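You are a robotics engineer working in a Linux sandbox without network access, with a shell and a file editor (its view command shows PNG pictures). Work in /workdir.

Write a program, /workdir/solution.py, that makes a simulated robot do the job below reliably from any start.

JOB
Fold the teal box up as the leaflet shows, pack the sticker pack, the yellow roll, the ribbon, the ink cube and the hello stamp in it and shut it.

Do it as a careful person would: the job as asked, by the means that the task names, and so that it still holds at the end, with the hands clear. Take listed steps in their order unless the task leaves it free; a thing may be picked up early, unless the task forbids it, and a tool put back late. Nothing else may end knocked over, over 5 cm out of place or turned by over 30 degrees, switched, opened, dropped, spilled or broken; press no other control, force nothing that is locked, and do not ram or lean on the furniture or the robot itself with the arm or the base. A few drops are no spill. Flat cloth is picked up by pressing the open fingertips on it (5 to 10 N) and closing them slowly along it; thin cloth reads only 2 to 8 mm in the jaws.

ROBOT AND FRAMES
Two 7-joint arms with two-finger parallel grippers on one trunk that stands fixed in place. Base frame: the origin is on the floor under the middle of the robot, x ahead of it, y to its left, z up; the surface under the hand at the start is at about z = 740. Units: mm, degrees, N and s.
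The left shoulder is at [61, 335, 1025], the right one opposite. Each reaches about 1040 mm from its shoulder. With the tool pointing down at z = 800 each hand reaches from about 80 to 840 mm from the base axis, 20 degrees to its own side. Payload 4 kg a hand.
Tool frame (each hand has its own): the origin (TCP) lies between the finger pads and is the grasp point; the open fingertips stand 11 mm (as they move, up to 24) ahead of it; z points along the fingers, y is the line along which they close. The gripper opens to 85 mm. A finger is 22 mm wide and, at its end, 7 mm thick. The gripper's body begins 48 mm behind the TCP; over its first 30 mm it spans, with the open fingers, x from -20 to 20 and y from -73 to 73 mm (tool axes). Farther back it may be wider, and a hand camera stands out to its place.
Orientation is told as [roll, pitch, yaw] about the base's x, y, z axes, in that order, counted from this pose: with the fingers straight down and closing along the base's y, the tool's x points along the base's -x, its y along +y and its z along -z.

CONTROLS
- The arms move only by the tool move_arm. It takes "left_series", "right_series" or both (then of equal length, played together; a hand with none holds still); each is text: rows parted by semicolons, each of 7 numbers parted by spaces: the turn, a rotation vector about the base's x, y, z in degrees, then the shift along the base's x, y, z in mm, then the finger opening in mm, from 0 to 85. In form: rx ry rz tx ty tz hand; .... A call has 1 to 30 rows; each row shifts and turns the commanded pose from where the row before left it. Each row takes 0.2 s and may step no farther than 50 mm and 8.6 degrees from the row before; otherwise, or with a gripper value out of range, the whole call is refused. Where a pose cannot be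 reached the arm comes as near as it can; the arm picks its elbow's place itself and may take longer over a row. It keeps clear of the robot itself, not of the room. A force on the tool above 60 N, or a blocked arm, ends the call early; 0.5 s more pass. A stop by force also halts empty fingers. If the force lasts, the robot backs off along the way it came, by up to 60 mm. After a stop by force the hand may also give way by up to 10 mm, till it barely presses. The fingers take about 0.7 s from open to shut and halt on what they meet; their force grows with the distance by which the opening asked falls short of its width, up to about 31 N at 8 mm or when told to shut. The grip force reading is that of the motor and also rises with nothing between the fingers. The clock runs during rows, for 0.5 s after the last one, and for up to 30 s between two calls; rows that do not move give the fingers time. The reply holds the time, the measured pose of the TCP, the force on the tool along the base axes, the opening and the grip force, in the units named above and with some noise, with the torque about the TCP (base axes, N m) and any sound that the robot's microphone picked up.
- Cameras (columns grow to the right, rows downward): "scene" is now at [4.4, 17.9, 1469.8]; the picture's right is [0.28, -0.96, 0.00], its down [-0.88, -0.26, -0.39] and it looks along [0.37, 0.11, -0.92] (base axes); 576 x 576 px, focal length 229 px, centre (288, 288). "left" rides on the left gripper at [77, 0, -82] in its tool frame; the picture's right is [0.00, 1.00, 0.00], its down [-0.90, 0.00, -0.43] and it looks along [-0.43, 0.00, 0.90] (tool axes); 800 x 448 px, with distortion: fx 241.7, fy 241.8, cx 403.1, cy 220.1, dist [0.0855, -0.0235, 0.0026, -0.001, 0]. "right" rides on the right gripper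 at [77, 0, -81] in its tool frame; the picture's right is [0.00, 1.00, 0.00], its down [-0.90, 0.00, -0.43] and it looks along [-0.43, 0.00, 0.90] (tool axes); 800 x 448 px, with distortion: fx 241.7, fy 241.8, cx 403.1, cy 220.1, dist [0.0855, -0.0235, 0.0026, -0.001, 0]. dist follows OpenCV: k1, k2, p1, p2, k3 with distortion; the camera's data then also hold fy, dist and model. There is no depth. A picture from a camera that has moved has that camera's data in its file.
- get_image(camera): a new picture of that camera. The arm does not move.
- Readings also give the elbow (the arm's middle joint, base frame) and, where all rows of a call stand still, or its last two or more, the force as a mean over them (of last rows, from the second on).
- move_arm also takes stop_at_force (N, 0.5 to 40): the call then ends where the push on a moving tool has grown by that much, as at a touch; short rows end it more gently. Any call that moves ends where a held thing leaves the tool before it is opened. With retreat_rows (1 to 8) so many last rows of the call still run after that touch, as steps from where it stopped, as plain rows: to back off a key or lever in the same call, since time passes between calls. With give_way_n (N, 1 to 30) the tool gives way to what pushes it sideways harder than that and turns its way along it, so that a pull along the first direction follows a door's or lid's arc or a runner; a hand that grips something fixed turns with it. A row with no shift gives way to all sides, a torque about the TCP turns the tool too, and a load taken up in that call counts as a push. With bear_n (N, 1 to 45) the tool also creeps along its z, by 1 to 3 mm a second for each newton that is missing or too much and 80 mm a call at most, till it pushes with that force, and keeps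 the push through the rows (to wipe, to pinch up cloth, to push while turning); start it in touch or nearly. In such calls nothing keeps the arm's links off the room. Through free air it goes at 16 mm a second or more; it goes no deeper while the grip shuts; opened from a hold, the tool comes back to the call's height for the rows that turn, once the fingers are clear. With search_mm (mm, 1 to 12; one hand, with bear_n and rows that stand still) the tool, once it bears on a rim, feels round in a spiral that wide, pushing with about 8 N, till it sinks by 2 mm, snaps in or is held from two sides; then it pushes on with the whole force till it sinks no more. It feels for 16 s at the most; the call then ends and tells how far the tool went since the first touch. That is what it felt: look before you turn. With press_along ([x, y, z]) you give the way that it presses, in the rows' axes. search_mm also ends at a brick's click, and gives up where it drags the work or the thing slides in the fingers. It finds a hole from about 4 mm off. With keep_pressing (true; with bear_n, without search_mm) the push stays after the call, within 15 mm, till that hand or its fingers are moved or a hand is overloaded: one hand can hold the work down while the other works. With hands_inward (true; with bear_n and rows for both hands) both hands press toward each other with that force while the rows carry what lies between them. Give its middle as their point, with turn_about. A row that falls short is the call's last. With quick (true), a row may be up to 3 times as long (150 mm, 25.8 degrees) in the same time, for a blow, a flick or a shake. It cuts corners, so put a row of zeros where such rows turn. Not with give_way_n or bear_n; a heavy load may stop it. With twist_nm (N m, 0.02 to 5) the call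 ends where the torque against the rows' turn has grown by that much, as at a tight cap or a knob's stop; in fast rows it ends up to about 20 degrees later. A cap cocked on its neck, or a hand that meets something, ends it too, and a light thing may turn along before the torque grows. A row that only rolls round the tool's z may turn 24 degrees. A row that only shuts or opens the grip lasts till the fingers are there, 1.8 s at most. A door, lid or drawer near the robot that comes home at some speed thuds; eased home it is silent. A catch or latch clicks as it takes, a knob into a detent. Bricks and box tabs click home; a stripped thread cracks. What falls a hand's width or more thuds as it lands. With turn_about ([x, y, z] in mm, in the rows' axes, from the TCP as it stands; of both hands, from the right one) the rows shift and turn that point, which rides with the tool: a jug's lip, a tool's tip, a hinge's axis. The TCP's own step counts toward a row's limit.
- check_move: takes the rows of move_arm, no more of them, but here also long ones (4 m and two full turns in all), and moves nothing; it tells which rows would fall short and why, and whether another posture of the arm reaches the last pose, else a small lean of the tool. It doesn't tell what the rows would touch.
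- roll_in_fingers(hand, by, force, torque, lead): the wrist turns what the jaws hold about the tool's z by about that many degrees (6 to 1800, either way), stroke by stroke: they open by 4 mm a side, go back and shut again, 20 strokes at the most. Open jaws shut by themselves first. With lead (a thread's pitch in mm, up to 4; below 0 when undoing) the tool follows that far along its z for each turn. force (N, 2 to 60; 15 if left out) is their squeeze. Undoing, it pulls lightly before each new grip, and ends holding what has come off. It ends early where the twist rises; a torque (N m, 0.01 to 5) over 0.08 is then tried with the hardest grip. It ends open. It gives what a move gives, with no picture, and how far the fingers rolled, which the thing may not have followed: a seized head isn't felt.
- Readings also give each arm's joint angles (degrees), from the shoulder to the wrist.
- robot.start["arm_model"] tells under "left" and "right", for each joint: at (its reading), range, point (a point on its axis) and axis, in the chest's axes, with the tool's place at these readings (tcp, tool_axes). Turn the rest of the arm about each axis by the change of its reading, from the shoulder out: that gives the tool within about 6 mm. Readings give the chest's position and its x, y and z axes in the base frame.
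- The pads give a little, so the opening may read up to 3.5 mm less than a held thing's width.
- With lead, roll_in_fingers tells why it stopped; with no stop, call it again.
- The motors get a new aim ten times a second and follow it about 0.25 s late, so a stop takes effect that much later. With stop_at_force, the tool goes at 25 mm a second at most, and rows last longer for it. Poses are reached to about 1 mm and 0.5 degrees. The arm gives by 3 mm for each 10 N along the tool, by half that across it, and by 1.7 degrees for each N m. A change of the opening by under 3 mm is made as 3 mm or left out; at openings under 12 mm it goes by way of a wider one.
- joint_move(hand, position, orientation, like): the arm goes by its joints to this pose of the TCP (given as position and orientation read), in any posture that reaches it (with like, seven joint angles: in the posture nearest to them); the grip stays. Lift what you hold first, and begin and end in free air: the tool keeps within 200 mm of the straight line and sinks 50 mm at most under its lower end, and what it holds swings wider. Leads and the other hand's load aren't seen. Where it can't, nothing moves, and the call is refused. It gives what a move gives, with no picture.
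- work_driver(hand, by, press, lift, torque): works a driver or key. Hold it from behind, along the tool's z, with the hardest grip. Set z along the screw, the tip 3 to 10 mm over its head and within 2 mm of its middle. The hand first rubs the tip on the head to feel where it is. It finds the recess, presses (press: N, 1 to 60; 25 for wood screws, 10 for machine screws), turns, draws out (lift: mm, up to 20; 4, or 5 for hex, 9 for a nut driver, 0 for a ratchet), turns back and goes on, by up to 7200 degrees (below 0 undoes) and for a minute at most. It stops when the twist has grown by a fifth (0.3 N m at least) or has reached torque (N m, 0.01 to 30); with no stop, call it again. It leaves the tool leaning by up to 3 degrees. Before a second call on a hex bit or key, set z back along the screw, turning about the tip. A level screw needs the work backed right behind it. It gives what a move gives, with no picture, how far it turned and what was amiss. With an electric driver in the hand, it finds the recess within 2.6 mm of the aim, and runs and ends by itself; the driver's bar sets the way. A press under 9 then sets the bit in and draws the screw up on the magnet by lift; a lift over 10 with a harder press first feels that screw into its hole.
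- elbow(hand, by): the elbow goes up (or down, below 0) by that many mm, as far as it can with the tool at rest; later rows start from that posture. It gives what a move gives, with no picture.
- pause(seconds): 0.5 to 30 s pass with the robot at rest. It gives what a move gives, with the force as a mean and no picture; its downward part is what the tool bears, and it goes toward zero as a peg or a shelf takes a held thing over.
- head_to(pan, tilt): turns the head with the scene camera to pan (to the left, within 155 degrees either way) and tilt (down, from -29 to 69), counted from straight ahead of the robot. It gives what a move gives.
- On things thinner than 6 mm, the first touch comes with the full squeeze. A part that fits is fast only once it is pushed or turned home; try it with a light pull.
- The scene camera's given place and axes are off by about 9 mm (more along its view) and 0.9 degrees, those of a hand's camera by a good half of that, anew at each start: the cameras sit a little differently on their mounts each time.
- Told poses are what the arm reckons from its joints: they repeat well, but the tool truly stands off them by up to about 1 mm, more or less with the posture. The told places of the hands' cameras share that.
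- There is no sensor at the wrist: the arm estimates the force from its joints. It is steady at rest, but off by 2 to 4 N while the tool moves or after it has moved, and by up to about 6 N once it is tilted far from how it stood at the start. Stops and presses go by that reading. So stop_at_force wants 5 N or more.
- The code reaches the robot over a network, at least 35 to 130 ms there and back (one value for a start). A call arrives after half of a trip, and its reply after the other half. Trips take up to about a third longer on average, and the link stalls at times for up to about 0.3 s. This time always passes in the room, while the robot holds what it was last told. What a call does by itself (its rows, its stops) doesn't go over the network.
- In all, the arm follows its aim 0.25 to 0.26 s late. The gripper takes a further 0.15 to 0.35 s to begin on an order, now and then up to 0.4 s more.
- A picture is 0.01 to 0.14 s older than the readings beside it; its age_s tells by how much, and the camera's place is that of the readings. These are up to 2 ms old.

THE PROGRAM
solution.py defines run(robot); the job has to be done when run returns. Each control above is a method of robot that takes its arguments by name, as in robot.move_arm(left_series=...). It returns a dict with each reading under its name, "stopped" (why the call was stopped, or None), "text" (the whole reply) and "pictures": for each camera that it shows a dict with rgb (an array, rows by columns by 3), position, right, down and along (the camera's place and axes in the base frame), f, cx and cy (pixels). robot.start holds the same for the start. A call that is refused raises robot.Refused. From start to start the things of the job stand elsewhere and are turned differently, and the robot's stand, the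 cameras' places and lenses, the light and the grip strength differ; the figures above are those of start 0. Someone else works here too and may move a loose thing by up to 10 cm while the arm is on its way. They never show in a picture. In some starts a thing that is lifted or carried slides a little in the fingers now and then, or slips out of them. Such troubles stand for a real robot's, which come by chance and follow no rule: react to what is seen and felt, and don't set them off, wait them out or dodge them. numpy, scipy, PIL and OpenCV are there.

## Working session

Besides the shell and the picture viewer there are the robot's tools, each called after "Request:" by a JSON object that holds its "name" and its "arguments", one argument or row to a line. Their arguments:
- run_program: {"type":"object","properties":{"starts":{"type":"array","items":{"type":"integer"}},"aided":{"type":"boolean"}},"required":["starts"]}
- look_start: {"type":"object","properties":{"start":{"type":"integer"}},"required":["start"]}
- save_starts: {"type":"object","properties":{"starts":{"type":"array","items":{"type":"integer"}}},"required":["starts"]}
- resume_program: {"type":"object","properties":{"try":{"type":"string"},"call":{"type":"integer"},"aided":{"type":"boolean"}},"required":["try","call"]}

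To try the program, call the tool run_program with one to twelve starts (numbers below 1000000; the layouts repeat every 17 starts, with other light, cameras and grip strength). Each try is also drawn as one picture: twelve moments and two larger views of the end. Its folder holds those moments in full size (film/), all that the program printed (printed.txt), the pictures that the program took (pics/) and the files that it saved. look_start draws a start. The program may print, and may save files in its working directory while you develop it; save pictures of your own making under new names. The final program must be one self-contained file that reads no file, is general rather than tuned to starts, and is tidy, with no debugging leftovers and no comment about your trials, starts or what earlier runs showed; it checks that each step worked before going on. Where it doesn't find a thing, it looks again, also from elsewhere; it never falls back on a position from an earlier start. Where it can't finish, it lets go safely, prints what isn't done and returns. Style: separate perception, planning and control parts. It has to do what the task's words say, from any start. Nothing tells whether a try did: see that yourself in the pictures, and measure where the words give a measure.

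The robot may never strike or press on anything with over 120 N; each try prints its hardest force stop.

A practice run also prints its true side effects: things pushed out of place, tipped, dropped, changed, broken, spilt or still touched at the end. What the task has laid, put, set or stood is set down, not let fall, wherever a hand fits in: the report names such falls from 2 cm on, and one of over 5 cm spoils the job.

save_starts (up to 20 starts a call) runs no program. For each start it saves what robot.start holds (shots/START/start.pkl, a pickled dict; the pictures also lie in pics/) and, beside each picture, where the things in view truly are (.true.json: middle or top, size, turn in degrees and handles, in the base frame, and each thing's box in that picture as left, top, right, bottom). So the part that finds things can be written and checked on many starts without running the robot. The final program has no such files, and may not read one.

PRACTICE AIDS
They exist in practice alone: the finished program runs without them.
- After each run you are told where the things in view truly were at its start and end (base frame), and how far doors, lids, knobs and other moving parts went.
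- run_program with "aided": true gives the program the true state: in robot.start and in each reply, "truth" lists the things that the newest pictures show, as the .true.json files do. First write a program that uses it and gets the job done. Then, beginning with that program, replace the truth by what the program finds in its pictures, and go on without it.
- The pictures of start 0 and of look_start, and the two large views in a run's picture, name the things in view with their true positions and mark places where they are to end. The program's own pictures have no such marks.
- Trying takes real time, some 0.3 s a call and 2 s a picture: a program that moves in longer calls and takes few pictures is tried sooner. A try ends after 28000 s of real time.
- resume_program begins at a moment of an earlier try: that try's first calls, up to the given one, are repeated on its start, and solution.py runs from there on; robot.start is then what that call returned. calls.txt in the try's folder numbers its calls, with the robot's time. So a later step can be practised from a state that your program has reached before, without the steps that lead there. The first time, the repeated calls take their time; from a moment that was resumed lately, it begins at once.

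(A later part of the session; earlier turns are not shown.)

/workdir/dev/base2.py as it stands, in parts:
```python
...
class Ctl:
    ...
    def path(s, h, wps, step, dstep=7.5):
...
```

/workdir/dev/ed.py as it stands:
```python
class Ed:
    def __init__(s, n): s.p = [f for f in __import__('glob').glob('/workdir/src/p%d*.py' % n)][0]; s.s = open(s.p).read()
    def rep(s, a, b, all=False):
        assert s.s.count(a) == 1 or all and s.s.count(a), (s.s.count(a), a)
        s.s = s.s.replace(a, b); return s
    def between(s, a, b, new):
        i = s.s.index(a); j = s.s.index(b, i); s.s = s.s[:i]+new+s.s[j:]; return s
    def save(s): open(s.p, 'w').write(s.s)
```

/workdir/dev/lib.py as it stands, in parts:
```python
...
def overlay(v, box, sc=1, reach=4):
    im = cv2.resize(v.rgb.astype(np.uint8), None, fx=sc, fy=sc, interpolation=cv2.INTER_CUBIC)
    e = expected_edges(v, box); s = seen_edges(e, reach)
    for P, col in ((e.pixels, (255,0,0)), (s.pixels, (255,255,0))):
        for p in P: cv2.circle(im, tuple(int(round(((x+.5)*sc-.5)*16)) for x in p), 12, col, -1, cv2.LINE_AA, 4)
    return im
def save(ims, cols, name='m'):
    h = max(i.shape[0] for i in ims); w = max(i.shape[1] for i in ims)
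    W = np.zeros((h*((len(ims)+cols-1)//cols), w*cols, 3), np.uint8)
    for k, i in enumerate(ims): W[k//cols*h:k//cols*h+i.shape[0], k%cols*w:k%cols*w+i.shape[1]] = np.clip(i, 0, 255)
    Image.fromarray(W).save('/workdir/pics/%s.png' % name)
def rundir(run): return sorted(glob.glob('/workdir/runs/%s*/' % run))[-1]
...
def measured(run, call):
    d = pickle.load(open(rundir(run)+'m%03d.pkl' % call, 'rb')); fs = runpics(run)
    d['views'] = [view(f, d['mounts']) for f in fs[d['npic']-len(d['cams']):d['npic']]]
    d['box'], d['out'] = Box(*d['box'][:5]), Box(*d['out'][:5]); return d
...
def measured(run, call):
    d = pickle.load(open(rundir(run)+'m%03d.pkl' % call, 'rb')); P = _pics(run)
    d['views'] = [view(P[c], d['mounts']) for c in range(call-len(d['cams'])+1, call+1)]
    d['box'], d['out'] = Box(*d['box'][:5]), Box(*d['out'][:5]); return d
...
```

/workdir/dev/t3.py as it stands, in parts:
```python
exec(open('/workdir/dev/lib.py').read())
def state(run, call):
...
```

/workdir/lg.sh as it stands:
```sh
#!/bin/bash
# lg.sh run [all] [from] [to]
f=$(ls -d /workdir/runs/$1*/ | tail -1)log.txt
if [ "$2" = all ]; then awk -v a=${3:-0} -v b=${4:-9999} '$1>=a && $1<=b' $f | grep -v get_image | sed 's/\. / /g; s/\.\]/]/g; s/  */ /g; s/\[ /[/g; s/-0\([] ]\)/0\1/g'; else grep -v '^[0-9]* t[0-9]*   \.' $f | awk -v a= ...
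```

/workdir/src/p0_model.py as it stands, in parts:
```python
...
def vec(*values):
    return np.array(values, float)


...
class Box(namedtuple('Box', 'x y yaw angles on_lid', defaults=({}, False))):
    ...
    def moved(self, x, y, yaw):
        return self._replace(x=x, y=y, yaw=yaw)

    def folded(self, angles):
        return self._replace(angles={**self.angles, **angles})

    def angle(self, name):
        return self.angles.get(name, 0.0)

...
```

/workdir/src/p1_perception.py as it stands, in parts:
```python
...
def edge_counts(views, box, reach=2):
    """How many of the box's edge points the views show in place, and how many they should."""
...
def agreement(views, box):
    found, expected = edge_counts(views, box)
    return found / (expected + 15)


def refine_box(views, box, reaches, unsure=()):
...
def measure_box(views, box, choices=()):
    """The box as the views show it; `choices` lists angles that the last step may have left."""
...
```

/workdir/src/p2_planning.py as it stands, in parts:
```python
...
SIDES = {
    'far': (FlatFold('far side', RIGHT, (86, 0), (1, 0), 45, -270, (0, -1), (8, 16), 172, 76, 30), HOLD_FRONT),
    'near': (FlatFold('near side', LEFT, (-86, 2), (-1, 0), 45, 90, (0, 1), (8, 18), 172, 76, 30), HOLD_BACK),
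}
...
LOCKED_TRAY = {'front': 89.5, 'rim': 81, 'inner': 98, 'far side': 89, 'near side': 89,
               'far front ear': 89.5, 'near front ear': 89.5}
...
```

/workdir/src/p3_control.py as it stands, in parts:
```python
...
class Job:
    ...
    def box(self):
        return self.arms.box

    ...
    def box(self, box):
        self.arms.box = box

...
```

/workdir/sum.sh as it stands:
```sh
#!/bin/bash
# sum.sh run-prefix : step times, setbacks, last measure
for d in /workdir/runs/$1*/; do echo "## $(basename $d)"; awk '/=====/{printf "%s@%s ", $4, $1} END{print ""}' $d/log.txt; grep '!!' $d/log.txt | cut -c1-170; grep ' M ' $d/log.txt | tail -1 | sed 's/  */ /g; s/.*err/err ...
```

Request:
{"name": "run_program", "arguments": {
  "starts": [34,35,41,42,43,44],
  "aided": true
}}

```text
start 34: the program ran to its end; ended at 880 s after 386 calls; force stops 0; side effects: none; picture: runs/065_start34/film.png
truly, at the start (base frame, mm): teal box middle [409.0, -108.0, 741.0], turned 165.0 degrees; sticker pack middle [490.0, 136.0, 748.0], turned -57.0 degrees; teal box inside top [408.0, -110.0, 743.0], turned 165.0 degrees; yellow roll middle [479.0, 246.0, 751.0], turned 138.0 degrees; ribbon middle [314.0, 105.0, 749.0], turned -25.0 degrees; ink cube middle [368.0, 170.0, 749.0], turned 170.0 degrees; hello stamp middle [319.0, 335.0, 750.0], turned 14.0 degrees; black thumb nut middle [500.0, 500.0, 867.0], turned -90.0 degrees; white drive gear middle [500.0, 500.0, 853.0], turned -90.0 degrees; orange collar middle [500.0, 500.0, 841.0], turned -90.0 degrees; ball bearing middle [500.0, 500.0, 829.0], turned -90.0 degrees; brass sleeve middle [500.0, 500.0, 815.0], turned -90.0 degrees; green guide wheel middle [500.0, 500.0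, 801.0], turned -90.0 degrees; new roller middle [450.0, 380.0, 754.0], turned -90.0 degrees; worn roller middle [500.0, 500.0, 782.0], turned -90.0 degrees; feed spindle leaflet middle [729.0, 500.0, 873.0], turned -90.0 degrees
truly, at the end (base frame, mm): teal box middle [408.0, -229.0, 741.0], turned -178.0 degrees; teal box inside top [408.0, -230.0, 743.0], turned -178.0 degrees; teal box wall top middle [406.0, -150.0, 787.0], turned to 79.8 degrees (shut 90.0, open 0.0); teal box front wall middle [406.0, -147.0, 764.0], turned to 89.5 degrees (shut 90.0, open 0.0); teal box lid flap middle [406.0, -158.0, 769.0], turned to 87.5 degrees (shut 90.0, open 0.0); teal box inner wall middle [406.0, -154.0, 766.0], turned to 99.1 degrees (shut 90.0, open 0.0); teal box left front ear middle [465.0, -149.0, 764.0], turned to 89.6 degrees (shut 90.0, open 0.0); teal box back wall middle [411.0, -311.0, 764.0], turned to 87.5 degrees (shut 90.0, open 0.0); teal box lid middle [409.0, -235.0, 787.0], turned to 92.1 degrees (shut 90.0, open 0.0); teal box left back ear middle [472.0, -305.0, 764.0], turned to 89.6 degrees (shut 90.0, open 0.0); teal box right lid wing middle [327.0, -235.0, 770.0], turned to 92.1 degrees (shut 90.0, open 0.0); teal box left lid wing middle [490.0, -230.0, 770.0], turned to 92.2 degrees (shut 90.0, open 0.0); teal box right side middle [322.0, -231.0, 764.0], turned to 89.0 degrees (shut 90.0, open 0.0); teal box left side middle [495.0, -226.0, 764.0], turned to 89.0 degrees (shut 90.0, open 0.0); teal box leaflet middle [699.0, -93.0, 873.0], turned -94.0 degrees
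truly, parts that move: teal box wall top turns from 90 (shut) to 0 (open) degrees: -0 at the start, -0 to 80.9 on the way, 79.8 at the end; teal box lid turns from 90 (shut) to 0 (open) degrees: 0 at the start, -0.2 to 92.1 on the way, 92.1 at the end; teal box inner wall turns from 90 (shut) to 0 (open) degrees: 0 at the start, 0 to 122 on the way, 99.1 at the end; teal box front wall turns from 90 (shut) to 0 (open) degrees: -0 at the start, -0.2 to 107.7 on the way, 89.5 at the end; teal box back wall turns from 90 (shut) to 0 (open) degrees: -0 at the start, -0.4 to 90.9 on the way, 87.5 at the end; teal box left lid wing turns from 90 (shut) to 0 (open) degrees: 0 at the start, 0 to 165.3 on the way, 92.2 at the end; teal box left front ear turns from 90 (shut) to 0 (open) degrees: -0 at the start, -41.1 to 152.3 on the way, 89.6 at the end; teal box lid flap turns from 90 (shut) to 0 (open) degrees: 0 at the start, 0 to 112.6 on the way, 87.5 at the end
packing the yellow roll: it slipped out of the fingers
done t=879

start 35: the program ran to its end; ended at 418 s after 180 calls; force stops 0; side effects: none; picture: runs/065_start35/film.png
truly, at the start (base frame, mm): teal box middle [402.0, -199.0, 741.0], turned 170.0 degrees; sticker pack middle [590.0, 133.0, 748.0], turned -83.0 degrees; teal box inside top [401.0, -201.0, 743.0], turned 170.0 degrees; yellow roll middle [290.0, 123.0, 751.0], turned -173.0 degrees; ribbon middle [481.0, 64.0, 749.0], turned 157.0 degrees; ink cube middle [654.0, 103.0, 749.0], turned 2.0 degrees; hello stamp middle [401.0, 202.0, 750.0], turned -180.0 degrees; black thumb nut middle [500.0, 400.0, 867.0], turned -90.0 degrees; white drive gear middle [500.0, 400.0, 853.0], turned -90.0 degrees; orange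 collar middle [500.0, 400.0, 841.0], turned -90.0 degrees; ball bearing middle [500.0, 400.0, 829.0], turned -90.0 degrees; brass sleeve middle [500.0, 400.0, 815.0], turned -90.0 degrees; new roller middle [450.0, 280.0, 754.0], turned -90.0 degrees; green guide wheel middle [500.0, 400.0, 801.0], turned -90.0 degrees; teal box leaflet middle [696.0, -181.0, 873.0], turned -92.0 degrees; worn roller middle [500.0, 400.0, 782.0], turned -90.0 degrees
truly, at the end (base frame, mm): teal box middle [418.0, -242.0, 742.0], turned 179.0 degrees; sticker pack middle [590.0, 133.0, 748.0], turned -83.0 degrees; teal box inside top [418.0, -243.0, 743.0], turned 179.0 degrees; yellow roll middle [290.0, 123.0, 751.0], turned -173.0 degrees; ribbon middle [481.0, 64.0, 749.0], turned 157.0 degrees; ink cube middle [654.0, 103.0, 749.0], turned 2.0 degrees; hello stamp middle [401.0, 202.0, 750.0], turned -180.0 degrees; teal box right back ear middle [353.0, -320.0, 766.0], turned to 87.9 degrees (shut 90.0, open 0.0); teal box left back ear middle [480.0, -321.0, 766.0], turned to 89.0 degrees (shut 90.0, open 0.0); teal box back wall middle [416.0, -346.0, 742.0], turned to -0.0 degrees (shut 90.0, open 0.0); teal box lid middle [415.0, -445.0, 741.0], turned to 0.0 degrees (shut 90.0, open 0.0); teal box right front ear middle [358.0, -160.0, 767.0], turned to 85.4 degrees (shut 90.0, open 0.0); teal box left front ear middle [479.0, -162.0, 767.0], turned to 85.4 degrees (shut 90.0, open 0.0); teal box inner wall middle [420.0, -104.0, 779.0], turned to 10.3 degrees (shut 90.0, open 0.0); teal box right side middle [329.0, -240.0, 764.0], turned to 84.3 degrees (shut 90.0, open 0.0); teal box left side middle [506.0, -243.0, 764.0], turned to 84.8 degrees (shut 90.0, open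 0.0)
truly, parts that move: teal box lid turns from 90 (shut) to 0 (open) degrees: 0 at the start, -0.2 to 0.8 on the way, 0 at the end; teal box back wall turns from 90 (shut) to 0 (open) degrees: -0 at the start, -0.1 to 0.3 on the way, -0 at the end; teal box inner wall turns from 90 (shut) to 0 (open) degrees: 0 at the start, 0 to 27.2 on the way, 10.3 at the end; teal box wall top turns from 90 (shut) to 0 (open) degrees: -0 at the start, -0 to 80.7 on the way, 42.2 at the end; teal box right lid wing turns from 90 (shut) to 0 (open) degrees: 0 at the start, 0 to 0.1 on the way, 0.1 at the end; teal box front wall turns from 90 (shut) to 0 (open) degrees: -0 at the start, -0.2 to 81.7 on the way, 14.2 at the end; teal box left lid wing turns from 90 (shut) to 0 (open) degrees: 0 at the start, 0 to 0.1 on the way, 0.1 at the end; teal box right back ear turns from 90 (shut) to 0 (open) degrees: 0 at the start, -49.3 to 155.9 on the way, 87.9 at the end
Stopped at the back wall creasing the back wall did not work

start 41: the program ran to its end; ended at 674 s after 295 calls; force stops 0; side effects: none; picture: runs/065_start41/film.png
truly, at the start (base frame, mm): teal box middle [487.0, -228.0, 741.0], turned -170.0 degrees; sticker pack middle [530.0, 92.0, 748.0], turned 71.0 degrees; teal box inside top [487.0, -230.0, 743.0], turned -170.0 degrees; yellow roll middle [452.0, 56.0, 751.0], turned -86.0 degrees; ribbon middle [379.0, 234.0, 749.0], turned -18.0 degrees; ink cube middle [567.0, -10.0, 749.0], turned -45.0 degrees; hello stamp middle [606.0, 186.0, 750.0], turned -82.0 degrees; black thumb nut middle [550.0, 400.0, 867.0], turned -90.0 degrees; white drive gear middle [550.0, 400.0, 853.0], turned -90.0 degrees; orange collar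 middle [550.0, 400.0, 841.0], turned -90.0 degrees; ball bearing middle [550.0, 400.0, 829.0], turned -90.0 degrees; brass sleeve middle [550.0, 400.0, 815.0], turned -90.0 degrees; new roller middle [500.0, 280.0, 754.0], turned -90.0 degrees; green guide wheel middle [550.0, 400.0, 801.0], turned -90.0 degrees; worn roller middle [550.0, 400.0, 782.0], turned -90.0 degrees; teal box front wall middle [469.0, -125.0, 741.0], turned to -0.0 degrees (shut 90.0, open 0.0)
truly, at the end (base frame, mm): teal box middle [450.0, -226.0, 741.0], turned -179.0 degrees; teal box inside top [450.0, -228.0, 743.0], turned -179.0 degrees; hello stamp middle [606.0, 186.0, 750.0], turned -82.0 degrees; teal box wall top middle [449.0, -148.0, 787.0], turned to 79.4 degrees (shut 90.0, open 0.0); teal box front wall middle [449.0, -144.0, 764.0], turned to 89.5 degrees (shut 90.0, open 0.0); teal box inner wall middle [449.0, -151.0, 766.0], turned to 99.6 degrees (shut 90.0, open 0.0); teal box lid flap middle [449.0, -156.0, 767.0], turned to 86.7 degrees (shut 90.0, open 0.0); teal box left front ear middle [507.0, -147.0, 764.0], turned to 89.6 degrees (shut 90.0, open 0.0); teal box back wall middle [451.0, -309.0, 764.0], turned to 87.4 degrees (shut 90.0, open 0.0); teal box lid middle [450.0, -233.0, 786.0], turned to 93.0 degrees (shut 90.0, open 0.0); teal box left back ear middle [512.0, -304.0, 764.0], turned to 89.9 degrees (shut 90.0, open 0.0); teal box right lid wing middle [368.0, -231.0, 769.0], turned to 90.5 degrees (shut 90.0, open 0.0); teal box left lid wing middle [531.0, -229.0, 769.0], turned to 92.1 degrees (shut 90.0, open 0.0); teal box right side middle [363.0, -227.0, 764.0], turned to 89.2 degrees (shut 90.0, open 0.0); teal box left side middle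 [537.0, -225.0, 764.0], turned to 89.2 degrees (shut 90.0, open 0.0); teal box leaflet middle [755.0, -190.0, 873.0], turned -88.0 degrees
truly, parts that move: teal box front wall turns from 90 (shut) to 0 (open) degrees: -0 at the start, -0.2 to 90.7 on the way, 89.5 at the end; teal box lid turns from 90 (shut) to 0 (open) degrees: 0 at the start, -0.3 to 93 on the way, 93 at the end; teal box back wall turns from 90 (shut) to 0 (open) degrees: -0 at the start, -0.6 to 91.4 on the way, 87.4 at the end; teal box inner wall turns from 90 (shut) to 0 (open) degrees: 0 at the start, 0 to 125.1 on the way, 99.6 at the end; teal box right lid wing turns from 90 (shut) to 0 (open) degrees: 0 at the start, 0 to 161.9 on the way, 90.5 at the end; teal box wall top turns from 90 (shut) to 0 (open) degrees: -0 at the start, -0 to 80.7 on the way, 79.4 at the end; teal box right back ear turns from 90 (shut) to 0 (open) degrees: 0 at the start, -45.6 to 155.4 on the way, 89.9 at the end; teal box left lid wing turns from 90 (shut) to 0 (open) degrees: 0 at the start, 0 to 165 on the way, 92.1 at the end
done t=673

start 42: the program ran to its end; ended at 893 s after 408 calls; force stops 0; side effects: none; picture: runs/065_start42/film.png
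truly, at the start (base frame, mm): teal box middle [396.0, -181.0, 741.0], turned 154.0 degrees; sticker pack middle [339.0, 145.0, 748.0], turned 164.0 degrees; teal box inside top [395.0, -183.0, 743.0], turned 154.0 degrees; yellow roll middle [640.0, 68.0, 751.0], turned -149.0 degrees; ribbon middle [535.0, 94.0, 749.0], turned -159.0 degrees; ink cube middle [298.0, 14.0, 749.0], turned -171.0 degrees; hello stamp middle [398.0, 58.0, 750.0], turned -44.0 degrees; black thumb nut middle [500.0, 400.0, 867.0], turned -90.0 degrees; white drive gear middle [500.0, 400.0, 853.0], turned -90.0 degrees; teal box left side middle [493.0, -230.0, 741.0], turned to 0.0 degrees (shut 90.0, open 0.0); new roller middle [450.0, 280.0, 754.0], turned -90.0 degrees; teal box left back ear middle [447.0, -322.0, 741.0], turned to 0.0 degrees (shut 90.0, open 0.0); orange collar middle [500.0, 400.0, 841.0], turned -90.0 degrees; ball bearing middle [500.0, 400.0, 829.0], turned -90.0 degrees; teal box back wall middle [349.0, -274.0, 741.0], turned to -0.0 degrees (shut 90.0, open 0.0); brass sleeve middle [500.0, 400.0, 815.0], turned -90.0 degrees
truly, at the end (base frame, mm): teal box middle [425.0, -225.0, 741.0], turned -180.0 degrees; teal box inside top [425.0, -226.0, 743.0], turned -180.0 degrees; teal box wall top middle [424.0, -146.0, 787.0], turned to 85.0 degrees (shut 90.0, open 0.0); teal box front wall middle [424.0, -143.0, 764.0], turned to 89.4 degrees (shut 90.0, open 0.0); teal box lid flap middle [424.0, -154.0, 769.0], turned to 87.2 degrees (shut 90.0, open 0.0); teal box inner wall middle [424.0, -150.0, 765.0], turned to 94.1 degrees (shut 90.0, open 0.0); teal box left front ear middle [483.0, -146.0, 764.0], turned to 89.6 degrees (shut 90.0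, open 0.0); teal box back wall middle [426.0, -307.0, 764.0], turned to 87.5 degrees (shut 90.0, open 0.0); teal box lid middle [425.0, -231.0, 787.0], turned to 92.4 degrees (shut 90.0, open 0.0); teal box left back ear middle [487.0, -303.0, 764.0], turned to 89.4 degrees (shut 90.0, open 0.0); teal box left lid wing middle [504.0, -228.0, 770.0], turned to 99.7 degrees (shut 90.0, open 0.0); teal box right lid wing middle [344.0, -229.0, 769.0], turned to 92.2 degrees (shut 90.0, open 0.0); teal box left side middle [512.0, -224.0, 764.0], turned to 89.1 degrees (shut 90.0, open 0.0); teal box right side middle [338.0, -225.0, 764.0], turned to 89.1 degrees (shut 90.0, open 0.0); teal box leaflet middle [726.0, -207.0, 873.0], turned -92.0 degrees; new roller middle [450.0, 280.0, 754.0], turned -90.0 degrees
truly, parts that move: teal box left side turns from 90 (shut) to 0 (open) degrees: 0 at the start, 0 to 152.4 on the way, 89.1 at the end; teal box left back ear turns from 90 (shut) to 0 (open) degrees: 0 at the start, -49.3 to 158.1 on the way, 89.4 at the end; teal box back wall turns from 90 (shut) to 0 (open) degrees: -0 at the start, -0.3 to 91.4 on the way, 87.5 at the end; teal box lid turns from 90 (shut) to 0 (open) degrees: -0 at the start, -0.2 to 92.4 on the way, 92.4 at the end; teal box inner wall turns from 90 (shut) to 0 (open) degrees: 0 at the start, 0 to 109.4 on the way, 94.1 at the end; teal box wall top turns from 90 (shut) to 0 (open) degrees: -0 at the start, -0 to 98.5 on the way, 85 at the end; teal box front wall turns from 90 (shut) to 0 (open) degrees: -0 at the start, -0.1 to 90.7 on the way, 89.4 at the end; teal box left lid wing turns from 90 (shut) to 0 (open) degrees: 0 at the start, 0 to 171.7 on the way, 99.7 at the end
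packing the ribbon: it is not between the fingers
done t=892

start 43: the program ran to its end; ended at 733 s after 323 calls; force stops 0; side effects: none; picture: runs/065_start43/film.png
truly, at the start (base frame, mm): teal box middle [376.0, -192.0, 741.0], turned -176.0 degrees; sticker pack middle [473.0, 83.0, 748.0], turned -174.0 degrees; teal box inside top [376.0, -194.0, 743.0], turned -176.0 degrees; yellow roll middle [307.0, 186.0, 751.0], turned -172.0 degrees; ribbon middle [432.0, 206.0, 749.0], turned -9.0 degrees; ink cube middle [358.0, 81.0, 749.0], turned -38.0 degrees; hello stamp middle [298.0, 79.0, 750.0], turned 76.0 degrees; teal box leaflet middle [664.0, -269.0, 873.0], turned -87.0 degrees; teal box left side middle [485.0, -184.0, 741.0], turned to 0.0 degrees (shut 90.0, open 0.0); teal box left back ear middle [492.0, -288.0, 741.0], turned to 0.0 degrees (shut 90.0, open 0.0); teal box left front ear middle [477.0, -78.0, 741.0], turned to -0.0 degrees (shut 90.0, open 0.0); black thumb nut middle [450.0, 400.0, 867.0], turned -90.0 degrees; white drive gear middle [450.0, 400.0, 853.0], turned -90.0 degrees; teal box back wall middle [384.0, -296.0, 741.0], turned to -0.0 degrees (shut 90.0, open 0.0); teal box front wall middle [368.0, -88.0, 741.0], turned to -0.0 degrees (shut 90.0, open 0.0); orange collar middle [450.0, 400.0, 841.0], turned -90.0 degrees
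truly, at the end (base frame, mm): teal box middle [378.0, -244.0, 741.0], turned 180.0 degrees; teal box inside top [378.0, -246.0, 743.0], turned 180.0 degrees; teal box wall top middle [379.0, -165.0, 787.0], turned to 79.7 degrees (shut 90.0, open 0.0); teal box front wall middle [379.0, -162.0, 764.0], turned to 89.5 degrees (shut 90.0, open 0.0); teal box inner wall middle [379.0, -169.0, 766.0], turned to 99.3 degrees (shut 90.0, open 0.0); teal box lid flap middle [379.0, -174.0, 768.0], turned to 86.9 degrees (shut 90.0, open 0.0); teal box left front ear middle [437.0, -166.0, 764.0], turned to 89.6 degrees (shut 90.0, open 0.0); teal box back wall middle [378.0, -326.0, 764.0], turned to 87.3 degrees (shut 90.0, open 0.0); teal box lid middle [378.0, -251.0, 786.0], turned to 92.7 degrees (shut 90.0, open 0.0); teal box left back ear middle [439.0, -323.0, 764.0], turned to 89.5 degrees (shut 90.0, open 0.0); teal box right lid wing middle [299.0, -247.0, 769.0], turned to 99.3 degrees (shut 90.0, open 0.0); teal box left lid wing middle [458.0, -248.0, 769.0], turned to 99.0 degrees (shut 90.0, open 0.0); teal box right side middle [291.0, -243.0, 764.0], turned to 89.1 degrees (shut 90.0, open 0.0); teal box left side middle [465.0, -244.0, 764.0], turned to 89.1 degrees (shut 90.0, open 0.0); teal box leaflet middle [664.0, -269.0, 873.0], turned -87.0 degrees; new roller middle [400.0, 280.0, 754.0], turned -90.0 degrees
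truly, parts that move: teal box left side turns from 90 (shut) to 0 (open) degrees: 0 at the start, 0 to 155.5 on the way, 89.1 at the end; teal box left back ear turns from 90 (shut) to 0 (open) degrees: 0 at the start, -60.3 to 160.6 on the way, 89.5 at the end; teal box left front ear turns from 90 (shut) to 0 (open) degrees: -0 at the start, -60.3 to 151.6 on the way, 89.6 at the end; teal box back wall turns from 90 (shut) to 0 (open) degrees: -0 at the start, -0.6 to 90.6 on the way, 87.3 at the end; teal box front wall turns from 90 (shut) to 0 (open) degrees: -0 at the start, -0.2 to 90.6 on the way, 89.5 at the end; teal box lid turns from 90 (shut) to 0 (open) degrees: 0 at the start, -0.3 to 92.7 on the way, 92.7 at the end; teal box inner wall turns from 90 (shut) to 0 (open) degrees: 0 at the start, 0 to 127.7 on the way, 99.3 at the end; teal box wall top turns from 90 (shut) to 0 (open) degrees: -0 at the start, -0 to 80.8 on the way, 79.7 at the end
done t=733

start 44: the program ran to its end; ended at 765 s after 342 calls; force stops 0; side effects: none; picture: runs/065_start44/film.png
truly, at the start (base frame, mm): teal box middle [504.0, -100.0, 741.0], turned 147.0 degrees; sticker pack middle [373.0, 98.0, 748.0], turned -100.0 degrees; teal box inside top [503.0, -101.0, 743.0], turned 147.0 degrees; yellow roll middle [621.0, 199.0, 751.0], turned 56.0 degrees; ribbon middle [515.0, 188.0, 749.0], turned -36.0 degrees; ink cube middle [587.0, 317.0, 749.0], turned -132.0 degrees; hello stamp middle [439.0, 266.0, 750.0], turned 104.0 degrees; black thumb nut middle [550.0, 450.0, 867.0], turned -90.0 degrees; teal box left side middle [595.0, -159.0, 741.0], turned to 0.0 degrees (shut 90.0, open 0.0); white drive gear middle [550.0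, 450.0, 853.0], turned -90.0 degrees; teal box front wall middle [561.0, -12.0, 741.0], turned to -0.0 degrees (shut 90.0, open 0.0); teal box back wall middle [447.0, -187.0, 741.0], turned to -0.0 degrees (shut 90.0, open 0.0); orange collar middle [550.0, 450.0, 841.0], turned -90.0 degrees; teal box left front ear middle [653.0, -70.0, 741.0], turned to -0.0 degrees (shut 90.0, open 0.0); teal box wall top middle [575.0, 9.0, 741.0], turned to -0.0 degrees (shut 90.0, open 0.0); teal box left back ear middle [538.0, -246.0, 741.0], turned to 0.0 degrees (shut 90.0, open 0.0)
truly, at the end (base frame, mm): teal box middle [456.0, -226.0, 741.0], turned 180.0 degrees; teal box inside top [456.0, -227.0, 743.0], turned 180.0 degrees; teal box wall top middle [457.0, -147.0, 787.0], turned to 80.7 degrees (shut 90.0, open 0.0); teal box front wall middle [457.0, -144.0, 764.0], turned to 89.4 degrees (shut 90.0, open 0.0); teal box inner wall middle [457.0, -151.0, 765.0], turned to 98.3 degrees (shut 90.0, open 0.0); teal box lid flap middle [457.0, -155.0, 769.0], turned to 87.5 degrees (shut 90.0, open 0.0); teal box left front ear middle [515.0, -148.0, 764.0], turned to 89.6 degrees (shut 90.0, open 0.0); teal box back wall middle [456.0, -308.0, 764.0], turned to 87.7 degrees (shut 90.0, open 0.0); teal box lid middle [456.0, -233.0, 787.0], turned to 92.1 degrees (shut 90.0, open 0.0); teal box left back ear middle [517.0, -305.0, 764.0], turned to 89.4 degrees (shut 90.0, open 0.0); teal box left lid wing middle [538.0, -230.0, 770.0], turned to 91.3 degrees (shut 90.0, open 0.0); teal box right lid wing middle [375.0, -229.0, 770.0], turned to 91.5 degrees (shut 90.0, open 0.0); teal box left side middle [543.0, -226.0, 764.0], turned to 89.1 degrees (shut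 90.0, open 0.0); teal box right side middle [369.0, -225.0, 764.0], turned to 89.1 degrees (shut 90.0, open 0.0); teal box leaflet middle [774.0, -138.0, 873.0], turned -90.0 degrees; new roller middle [500.0, 330.0, 754.0], turned -90.0 degrees
truly, parts that move: teal box left side turns from 90 (shut) to 0 (open) degrees: 0 at the start, 0 to 153.3 on the way, 89.1 at the end; teal box front wall turns from 90 (shut) to 0 (open) degrees: -0 at the start, -0.2 to 90.7 on the way, 89.4 at the end; teal box back wall turns from 90 (shut) to 0 (open) degrees: -0 at the start, -0.7 to 91.4 on the way, 87.7 at the end; teal box left front ear turns from 90 (shut) to 0 (open) degrees: -0 at the start, -52.8 to 152.5 on the way, 89.6 at the end; teal box wall top turns from 90 (shut) to 0 (open) degrees: -0 at the start, -0 to 82 on the way, 80.7 at the end; teal box left back ear turns from 90 (shut) to 0 (open) degrees: 0 at the start, -52.8 to 156.4 on the way, 89.4 at the end; teal box lid turns from 90 (shut) to 0 (open) degrees: 0 at the start, -0.5 to 92.1 on the way, 92.1 at the end; teal box inner wall turns from 90 (shut) to 0 (open) degrees: 0 at the start, 0 to 125.6 on the way, 98.3 at the end
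shutting the lid: the front wall is not held down
done t=765
```

```bash
cd /workdir; ./sum.sh 065; W=300 ./lg.sh 065_start35 all 108 160 | sed 's/ r \[.*w0.0 / /' | cut -c1-250
```

```text
## 065_start34
0@0 1@10 2@61 3@108 4@179 5@195 6@258 7@269 8@285 9@319 10@334 11@349 12@365 
293 t685 !! packing the yellow roll: it slipped out of the fingers
386 t879 !! done t=879
err [-0. -1.5 -0.6] fs 91/89 ns 91/89 ffe 89/90 fbe 87/90 nfe 90/90 nbe 88/90 front 88/90 rim 81/80 inner 98/99 back 88/88 lid 89/92 flap 86/88 fw 95/92 nw 93/92
## 065_start35
0@0 1@11 2@63 3@109 4@122 
179 t411 !! Stopped at the back wall creasing the back wall did not work
err [-1.1 0.6 0.2] fs 85/85 ns 85/84 ffe 90/85 fbe 89/89 nfe 90/85 nbe 90/88 front 92/14 rim 81/42 inner 98/10 back 0/-0
## 065_start41
0@0 1@11 2@63 3@98 4@137 5@153 6@202 7@213 8@229 9@244 10@259 11@274 12@274 
295 t673 !! done t=673
err [-1.6 -0.8 -0.2] fs 90/89 ns 92/89 ffe 89/90 fbe 86/90 nfe 90/90 nbe 88/90 front 88/90 rim 81/79 inner 98/100 back 87/87 lid 93/93 flap 86/87 fw 94/92 nw 92/90
## 065_start42
0@0 1@11 2@64 3@117 4@185 5@201 6@273 7@284 8@312 9@327 10@357 11@372 12@387 
333 t750 !! packing the ribbon: it is not between the fingers
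408 t892 !! done t=892
err [-0.3 -1.6 0.4] fs 92/89 ns 90/89 ffe 89/90 fbe 88/89 nfe 90/90 nbe 88/89 front 89/89 rim 81/85 inner 98/94 back 88/88 lid 89/92 flap 86/87 fw 99/100 nw 96/92
## 065_start43
0@0 1@11 2@62 3@98 4@137 5@152 6@214 7@225 8@242 9@257 10@272 11@287 12@302 
323 t733 !! done t=733
err [-0.3 -2.1 -0.7] fs 91/89 ns 91/89 ffe 89/90 fbe 88/90 nfe 90/90 nbe 88/90 front 89/90 rim 81/80 inner 98/99 back 89/87 lid 88/93 flap 86/87 fw 99/99 nw 103/99
## 065_start44
0@0 1@11 2@64 3@109 4@151 5@167 6@224 7@235 8@251 9@266 10@281 11@296 12@312 
317 t707 !! shutting the lid: the front wall is not held down
342 t765 !! done t=765
err [-2. -3.7 -0.9] fs 91/89 ns 92/89 ffe 89/90 fbe 88/89 nfe 89/90 nbe 88/89 front 86/89 rim 81/81 inner 98/98 back 89/88 lid 94/92 flap 86/88 fw 93/91 nw 95/92
109 t228 M 0.54 0.68 all 0.61 [416.2 -242.2 -0.8] err [-0.8 -0.2 0.2] fs 79/79 ns 81/80 ffe 82/86 fbe 89/89 nfe 85/86 nbe 88/88
109 t228 ===== 3 the front wall
110 t235 travel 1495 l [-55 114 126] F[-2 3 -3] w0.0 front=0.1 rim=0.0 inner=-0.0 
111 t236 fly 1357 l [-1 154 125] F[-2 -1 0] w59.6 front=0.1 rim=0.0 inner=-0.0 
112 t237 crack 1578 l [-1 154 51] F[-2 1 0] w59.6 front=0.1 rim=0.0 inner=-0.0 
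113 t239 crack 1579 l [-1 154 35] F[0 1 0] w59.6 front=0.1 rim=0.0 inner=-0.0 
114 t241 crack 1581 l [-1 148 21] F[0 10 6] w61.3 front=-0.0 rim=0.0 inner=-0.0 
115 t243 crack 1582 l [0 146 20] F[-4 23 8] w63.6 front=-0.0 rim=-0.0 inner=-0.0 
116 t246 crack 1588 l [0 137 47] F[-4 22 8] w63.6 front=-0.2 rim=13.8 inner=23.4 
117 t250 crack 1589 l [-1 150 37] F[-1 0 -1] w60.5 front=1.1 rim=1.2 inner=8.2 
118 t254 act 1663 l [1 112 75] F[1 6 -1] w60.8 front=20.0 rim=28.3 inner=27.2 
119 t259 act 1664 l [1 33 69] F[0 4 7] w61.6 front=81.7 rim=80.7 inner=21.5 
120 t262 act 1665 l [0 121 125] F[0 1 -3] w60.5 front=40.4 rim=42.7 inner=11.9 
122 t262 M 0.60 0.21 all 0.51 [416 -238.9 -0.4] err [-2 3.1 0.6] fs 86/85 ns 87/84 ffe 88/126 fbe 87/89 nfe 89/86 nbe 87/88 front 90/40 rim 81/43 inner 98/12
122 t262 ===== 4 the back wall
123 t278 let_go 1476 l [1 118 124] F[-1 1 -2] w60.5 front=40.3 rim=42.7 inner=11.9 
124 t279 travel 1495 l [1 118 125] F[-1 1 -1] w60.5 front=40.3 rim=42.7 inner=11.9 
125 t283 fly 1357 l [0 116 106] F[0 3 1] w0.0 front=39.2 rim=42.7 inner=11.9 
127 t283 M 0.82 0.64 all 0.74 [416.3 -241.1 -0.8] err [-0.7 0.9 0.2] fs 85/85 ns 86/84 ffe 86/86 fbe 91/89 nfe 89/86 nbe 89/88 front 90/39 rim 81/43 inner 98/12
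128 t285 hold_down 1551 l [-1 118 106] F[0 3 1] w0.0 front=39.2 rim=42.7 inner=11.9 
129 t286 hold_down 1552 l [-1 118 106] F[0 3 1] w0.0 front=39.2 rim=42.7 inner=11.9 
130 t288 press 1372 l [-1 118 106] F[0 3 1] w0.0 front=39.2 rim=42.7 inner=11.9 
131 t290 press 1380 l [-2 118 106] F[0 3 1] w0.0 front=39.2 rim=42.7 inner=11.9 
132 t290 M 0.83 all 0.83 [417.5 -240.3 -0.8] err [0.5 1.7 0.2] fs 86/85 ns 84/84 ffe 90/86 fbe 89/89 nfe 89/86 nbe 88/88 front 90/39 rim 81/43 inner 98/12
133 t292 act 1737 l [-1 116 45] F[1 5 5] w0.0 front=-0.0 rim=63.9 inner=17.6 
134 t296 act 1738 l [0 64 117] F[-1 1 -1] w0.0 front=14.1 rim=42.5 inner=10.4 
135 t304 act 1739 l [0 -105 184] F[-1 2 2] w0.0 front=14.1 rim=42.5 inner=10.4 
136 t304 act 1739 l [0 -105 184] F[-1 2 2] w0.0 front=14.1 rim=42.5 inner=10.4 
137 t307 act 1740 l [0 39 186] F[1 2 -1] w0.0 front=14.1 rim=42.5 inner=10.4 
139 t307 M 0.82 0.56 all 0.76 [416.6 -241.5 -0.9] err [-0.4 0.5 0.1] fs 85/85 ns 85/84 ffe 90/85 fbe 89/89 nfe 90/86 nbe 89/88 front 90/14 rim 81/42 inner 98/10 back 0/-0
140 t312 fly 1357 l [1 114 104] F[1 2 0] w0.0 front=14.1 rim=42.5 inner=10.4 
141 t314 act 1737 l [1 113 43] F[0 1 0] w0.0 front=14.1 rim=42.5 inner=10.4 
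142 t318 act 1738 l [1 64 118] F[-1 3 -1] w0.0 front=14.1 rim=42.5 inner=10.4 
143 t325 act 1739 l [1 -104 184] F[-1 1 -1] w0.0 front=14.1 rim=42.5 inner=10.4 
144 t326 act 1739 l [1 -104 184] F[0 1 -1] w0.0 front=14.1 rim=42.5 inner=10.4 
145 t328 act 1740 l [0 39 187] F[0 2 0] w0.0 front=14.1 rim=42.5 inner=10.4 
147 t328 M 0.81 0.55 all 0.76 [416.8 -241.2 -0.9] err [-0.2 0.8 0.1] fs 85/85 ns 85/84 ffe 90/85 fbe 90/89 nfe 90/85 nbe 89/88 front 90/14 rim 81/42 inner 98/10 back 0/-0
148 t334 fly 1357 l [0 115 106] F[1 2 -1] w0.0 front=14.1 rim=42.5 inner=10.3 
149 t335 act 1737 l [1 114 43] F[0 1 2] w0.0 front=14.2 rim=42.5 inner=10.3 
150 t340 act 1738 l [0 64 119] F[0 3 -2] w0.0 front=14.2 rim=42.5 inner=10.3 
151 t346 act 1739 l [0 -104 185] F[1 2 -1] w0.0 front=14.2 rim=42.5 inner=10.3 
152 t347 act 1739 l [0 -104 185] F[1 2 -1] w0.0 front=14.2 rim=42.5 inner=10.3 
153 t349 act 1740 l [0 40 187] F[0 1 0] w0.0 front=14.2 rim=42.5 inner=10.3 
155 t349 M 0.79 0.56 all 0.75 [416.9 -241 -0.9] err [-1.1 1 0.1] fs 85/85 ns 85/84 ffe 90/85 fbe 90/89 nfe 90/85 nbe 89/88 front 90/14 rim 81/42 inner 98/10 back 0/-0
156 t354 fly 1357 l [-1 114 106] F[2 2 0] w0.0 front=14.2 rim=42.4 inner=10.3 
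157 t356 act 1737 l [0 114 45] F[1 2 0] w0.0 front=14.2 rim=42.4 inner=10.3 
158 t360 act 1738 l [1 65 118] F[-1 1 -2] w0.0 front=14.2 rim=42.4 inner=10.3 
159 t367 act 1739 l [0 -104 184] F[0 0 -1] w0.0 front=14.2 rim=42.4 inner=10.3 
160 t368 act 1739 l [0 -104 184] F[0 0 -1] w0.0 front=14.2 rim=42.4 inner=10.3 
```

```bash
cd /workdir; W=300 ./lg.sh 065_start41 "" 215 275 | grep -v ' M '; W=300 ./lg.sh 065_start44 all 310 330 | cut -c1-200 | sed 's/front=.*//'
```

```text
216 t506 T left ribbon [-61.2 465.4 -0.9] e[0.5 -1.9 0. ] cube [122. 220.5 -45.9] e[-0.4 0.2 0. ] roll [8.5 287.8 -0.9] e[0.1 -0.3 0. ] pack [86.2 320.2 71.1] e[-0.8 -2.6 1. ] stamp [164.3 413.9 -80.4] e[-0.2 -1.7 2.5]
229 t533 T left pack [32.6 22.1 0.6] e[-1.8 0.5 0.5]
229 t533 ===== 8 packing the yellow roll
231 t541 T left cube [120. 216.7 -45.9] e[-1.6 -0.5 0. ] roll [7.6 284.4 -0.9] e[-0.1 -0.7 0. ]
244 t567 T left roll [-16.4 -43.9 -0.9] e[-2.3 -1. 0. ] pack [32.9 21.9 0.6] e[-2.2 -0.4 0.5]
244 t567 ===== 9 packing the ribbon
246 t574 T left ribbon [-62.4 464.8 -0.9] e[-0.7 -0.1 0. ]
259 t597 T left ribbon [-46.9 -1.2 -0.9] e[-2. -0.9 0. ] roll [-16.7 -44.1 -0.9] e[-2.1 -0.3 0. ] pack [32.6 21.8 0.6] e[-1.9 0.3 0.5]
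259 t597 ===== 10 packing the ink cube
261 t602 T left cube [120.7 216.1 -45.9] e[-1. -0.9 0. ] stamp [34.6 39.7 -14.4] e[-123.2 -374.7 -21.5]
274 t626 T left ribbon [-46.8 -0.8 -1. ] e[-1.8 -1. 0. ] cube [-44. 41.2 -89.5] e[0.3 -0.9 0.5] roll [-16.6 -43.9 -1. ] e[-1.9 -0.6 0. ] pack [32.9 21.8 0.5] e[-1.6 0.1 0.5]
274 t626 ===== 11 packing the hello stamp
274 t626 ===== 12 shutting the box
310 t692 unload 1863 l [-68 794 260] F[0 -2 2] w84.8 r [46 -41 90] F[1 1 -1] w36.8 
311 t696 fly 1357 l [-68 794 261] F[1 -2 1] w84.8 r [-45 0 150] F[-1 1 -2] w85.3 
312 t696 M 0.89 all 0.89 [453.5 -234.5 0.5] err [-1.5 0.5 -0.5] fs 90/89 ns 89/89 ffe 90/90 fbe 87/87 nfe 90/90 nbe 87/87 front 90/89 rim 81/81 inner 98/98 back 40/40 flap 43/46 fw 93/92 nw 94/93
312 t696 T right ribbon [-45.2 -1.5 -0.5] e[-1.7 -0.4 0 ] cube [-43.7 42.2 -90.5] e[-0.6 -0.7 0 ] roll [-15.7 -42.5 -0.5] e[-2.8 -0.1 0 ] pack [33.5 21.8 -0.5] e[-2.2 -0.4 0 ] stamp [45.2 -37.3 -90.5]
312 t696 ===== 12 shutting the box
313 t702 fly 1357 l [0 79 199] F[0 0 2] w0.0 r [0 -290 200] F[2 1 -2] w85.3 
315 t702 M 0.90 0.69 all 0.80 [456.1 -238.7 0.5] err [1.1 -3.7 -0.5] fs 89/89 ns 89/89 ffe 89/90 fbe 88/87 nfe 90/90 nbe 88/87 front 84/89 rim 80/81 inner 98/98 back 41/40 flap 41/46 fw 93/92 nw 94/93
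316 t705 act 1908 l [-1 80 82] F[-1 -2 2] w0.0 r [-2 -285 200] F[2 1 -2] w85.3 
317 t707 act 1910 l [0 79 68] F[-1 -1 2] w0.0 r [-2 -285 200] F[1 1 -2] w85.3 
317 t707 !! shutting the lid: the front wall is not held down
318 t709 release 1547 l [0 79 150] F[1 -1 2] w0.0 r [-2 -285 200] F[1 1 -2] w85.3 
319 t712 fly 1357 l [0 150 201] F[0 -1 1] w0.0 r [0 -170 200] F[0 0 -1] w0.0 
321 t712 M 0.85 0.51 all 0.68 [453.5 -232.1 0.5] err [-1.5 -2.1 -0.5] fs 90/89 ns 91/89 ffe 89/90 fbe 90/87 nfe 90/90 nbe 90/87 front 89/89 rim 81/81 inner 98/98 back 39/40 lid 0/0 flap 62/46 fw 93/92
322 t724 fly 1357 l [-1 80 201] F[0 0 2] w0.0 r [1 -291 200] F[0 -1 -2] w85.3 
324 t724 M 0.88 0.60 all 0.74 [455.8 -233.8 0.5] err [0.8 -3.8 -0.5] fs 89/89 ns 90/89 ffe 89/90 fbe 88/87 nfe 90/90 nbe 88/87 front 84/89 rim 80/81 inner 98/98 back 40/40 lid 0/0 flap 63/46 fw 93/92 
325 t727 act 1908 l [0 80 84] F[0 -2 2] w0.0 r [-1 -289 200] F[0 -1 -2] w85.3 
326 t729 act 1910 l [0 79 76] F[-2 4 14] w0.0 r [-1 -289 200] F[0 -1 -2] w85.3 
327 t731 act 1913 l [0 79 76] F[-2 4 14] w0.0 r [1 -290 69] F[1 0 -2] w85.3 
328 t738 act 1914 l [0 78 76] F[-2 3 14] w0.0 r [-1 -71 92] F[2 -2 -2] w85.3 
329 t739 act 1914 l [0 78 76] F[-2 3 14] w0.0 r [-1 -62 71] F[1 0 0] w85.3 
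330 t741 act 1915 l [0 124 83] F[-1 -1 1] w0.0 r [0 -62 71] F[1 0 0] w85.3 
```

```bash
cd /workdir; python3 - <<'EOF'
import sys; sys.path.insert(0, '/workdir/dev')
from ed import Ed
e = Ed(0)
e.rep("'x y yaw angles on_lid', defaults=({}, False))", "'x y yaw angles on_lid rigid', defaults=({}, False, ()))")
e.rep("the tray is tipped up instead.\n", "the tray is tipped up instead.\n    The creases named in `rigid` are locked and need no measuring.\n")
e.save()
e = Ed(1)
e.rep("and name not in unsure]", "and name not in (*unsure, *box.rigid)]")
e.save()
EOF
cat > /tmp/a.py <<'EOF'
exec(open('/workdir/dev/lib.py').read())
R = ('front', 'far side', 'near side', 'far front ear', 'near front ear')
rows = []
for run in sys.argv[1:]:
    L = {int(l.split()[0]): l for l in open(rundir(run)+'log.txt') if ' M ' in l}
    for c, l in L.items():
        d = measured(run, c)
        if d['choices'] or d['box'].angle('front') < 80 or d['box'].on_lid: continue
        err = vec(*map(float, re.search(r'err \[([^\]]*)\]', l)[1].split())); true = vec(*d['out'][:3])-err
        b0 = d['box'].folded({**LOCKED_TRAY, 'far back ear': 88, 'near back ear': 88}); row = [c, len(d['views'])]
        for rigid in ((), R, R+('rim', 'inner')):
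            b = measure_box(d['views'], b0._replace(rigid=rigid)); row += [*(vec(*b[:2])-true[:2]), agreement(d['views'], b)]
        rows.append(row)
rows = np.array(rows); print(len(rows)); print('mean', rows.mean(0)[2:]); print('std', rows.std(0)[2:]); print('min', rows.min(0)[2:]); print('max', rows.max(0)[2:])
EOF
export OMP_NUM_THREADS=1; python3 /tmp/a.py 064_start17 064_start30 065_start44 065_start34 > /tmp/o1 & python3 /tmp/a.py 065_start41 065_start42 065_start43 064_start29; wait; cat /tmp/o1
cat > /tmp/v.py <<'EOF'
exec(open('/workdir/dev/lib.py').read())
d = measured('065_start35', 122); v = d['views']
t = d['out'].moved(418, -242, -1).folded({'front': 40.4, 'rim': 42.7, 'inner': 12, 'far side': 85, 'near side': 84})
print(d['box'], d['out'], edge_counts(v, d['out']), edge_counts(v, t), edge_counts(v, refine_box(v, t, (5,3,2))))
save([overlay(v[0], d['out']), overlay(v[0], t), overlay(v[1], d['out']), overlay(v[1], t)], 2)
EOF
python3 /tmp/v.py | sed 's/np.float64//g'
```

```text
50
mean [-0.02  0.43  0.8  -0.17 -0.35  0.78 -0.17 -0.36  0.78]
std [0.82 1.26 0.09 0.78 0.88 0.09 0.78 0.89 0.09]
min [-1.8  -2.54  0.51 -2.25 -2.65  0.53 -2.25 -2.63  0.53]
max [1.99 2.8  0.9  1.12 1.8  0.88 1.12 1.8  0.88]
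59
mean [-0.12  0.1   0.81 -0.24 -0.67  0.8  -0.24 -0.68  0.8 ]
std [0.98 1.55 0.09 1.02 1.23 0.1  1.02 1.24 0.1 ]
min [-2.25 -4.    0.49 -2.09 -3.61  0.46 -2.09 -3.62  0.47]
max [1.92 3.18 0.91 2.02 2.05 0.89 2.03 2.05 0.89]
Box(x=(416.1746909353337), y=(-242.1933848547254), yaw=(-0.7656096954232753), angles={'far side': (78.97129298363579), 'far front ear': (82.45877983717077), 'far back ear': 88, 'near side': (80.62691066058903), 'near front ear': (84.90037873810215), 'near back ear': 88}, on_lid=False, rigid=()) Box(x=(415.98903810809384), y=(-238.86731183506262), yaw=(-0.4378311130598955), angles={'far side': (85.94515663190009), 'far front ear': (88.27541969536827), 'far back ear': (87.43085495673213), 'near side': (86.9758886620561), 'near front ear': (89.0901162469159), 'near back ear': (86.6662174756721), 'front': (89.62895573897029), 'rim': (81.05748062841316), 'inner': (98.00997289747109)}, on_lid=False, rigid=()) (197, 371) (301, 473) (339, 487)
```

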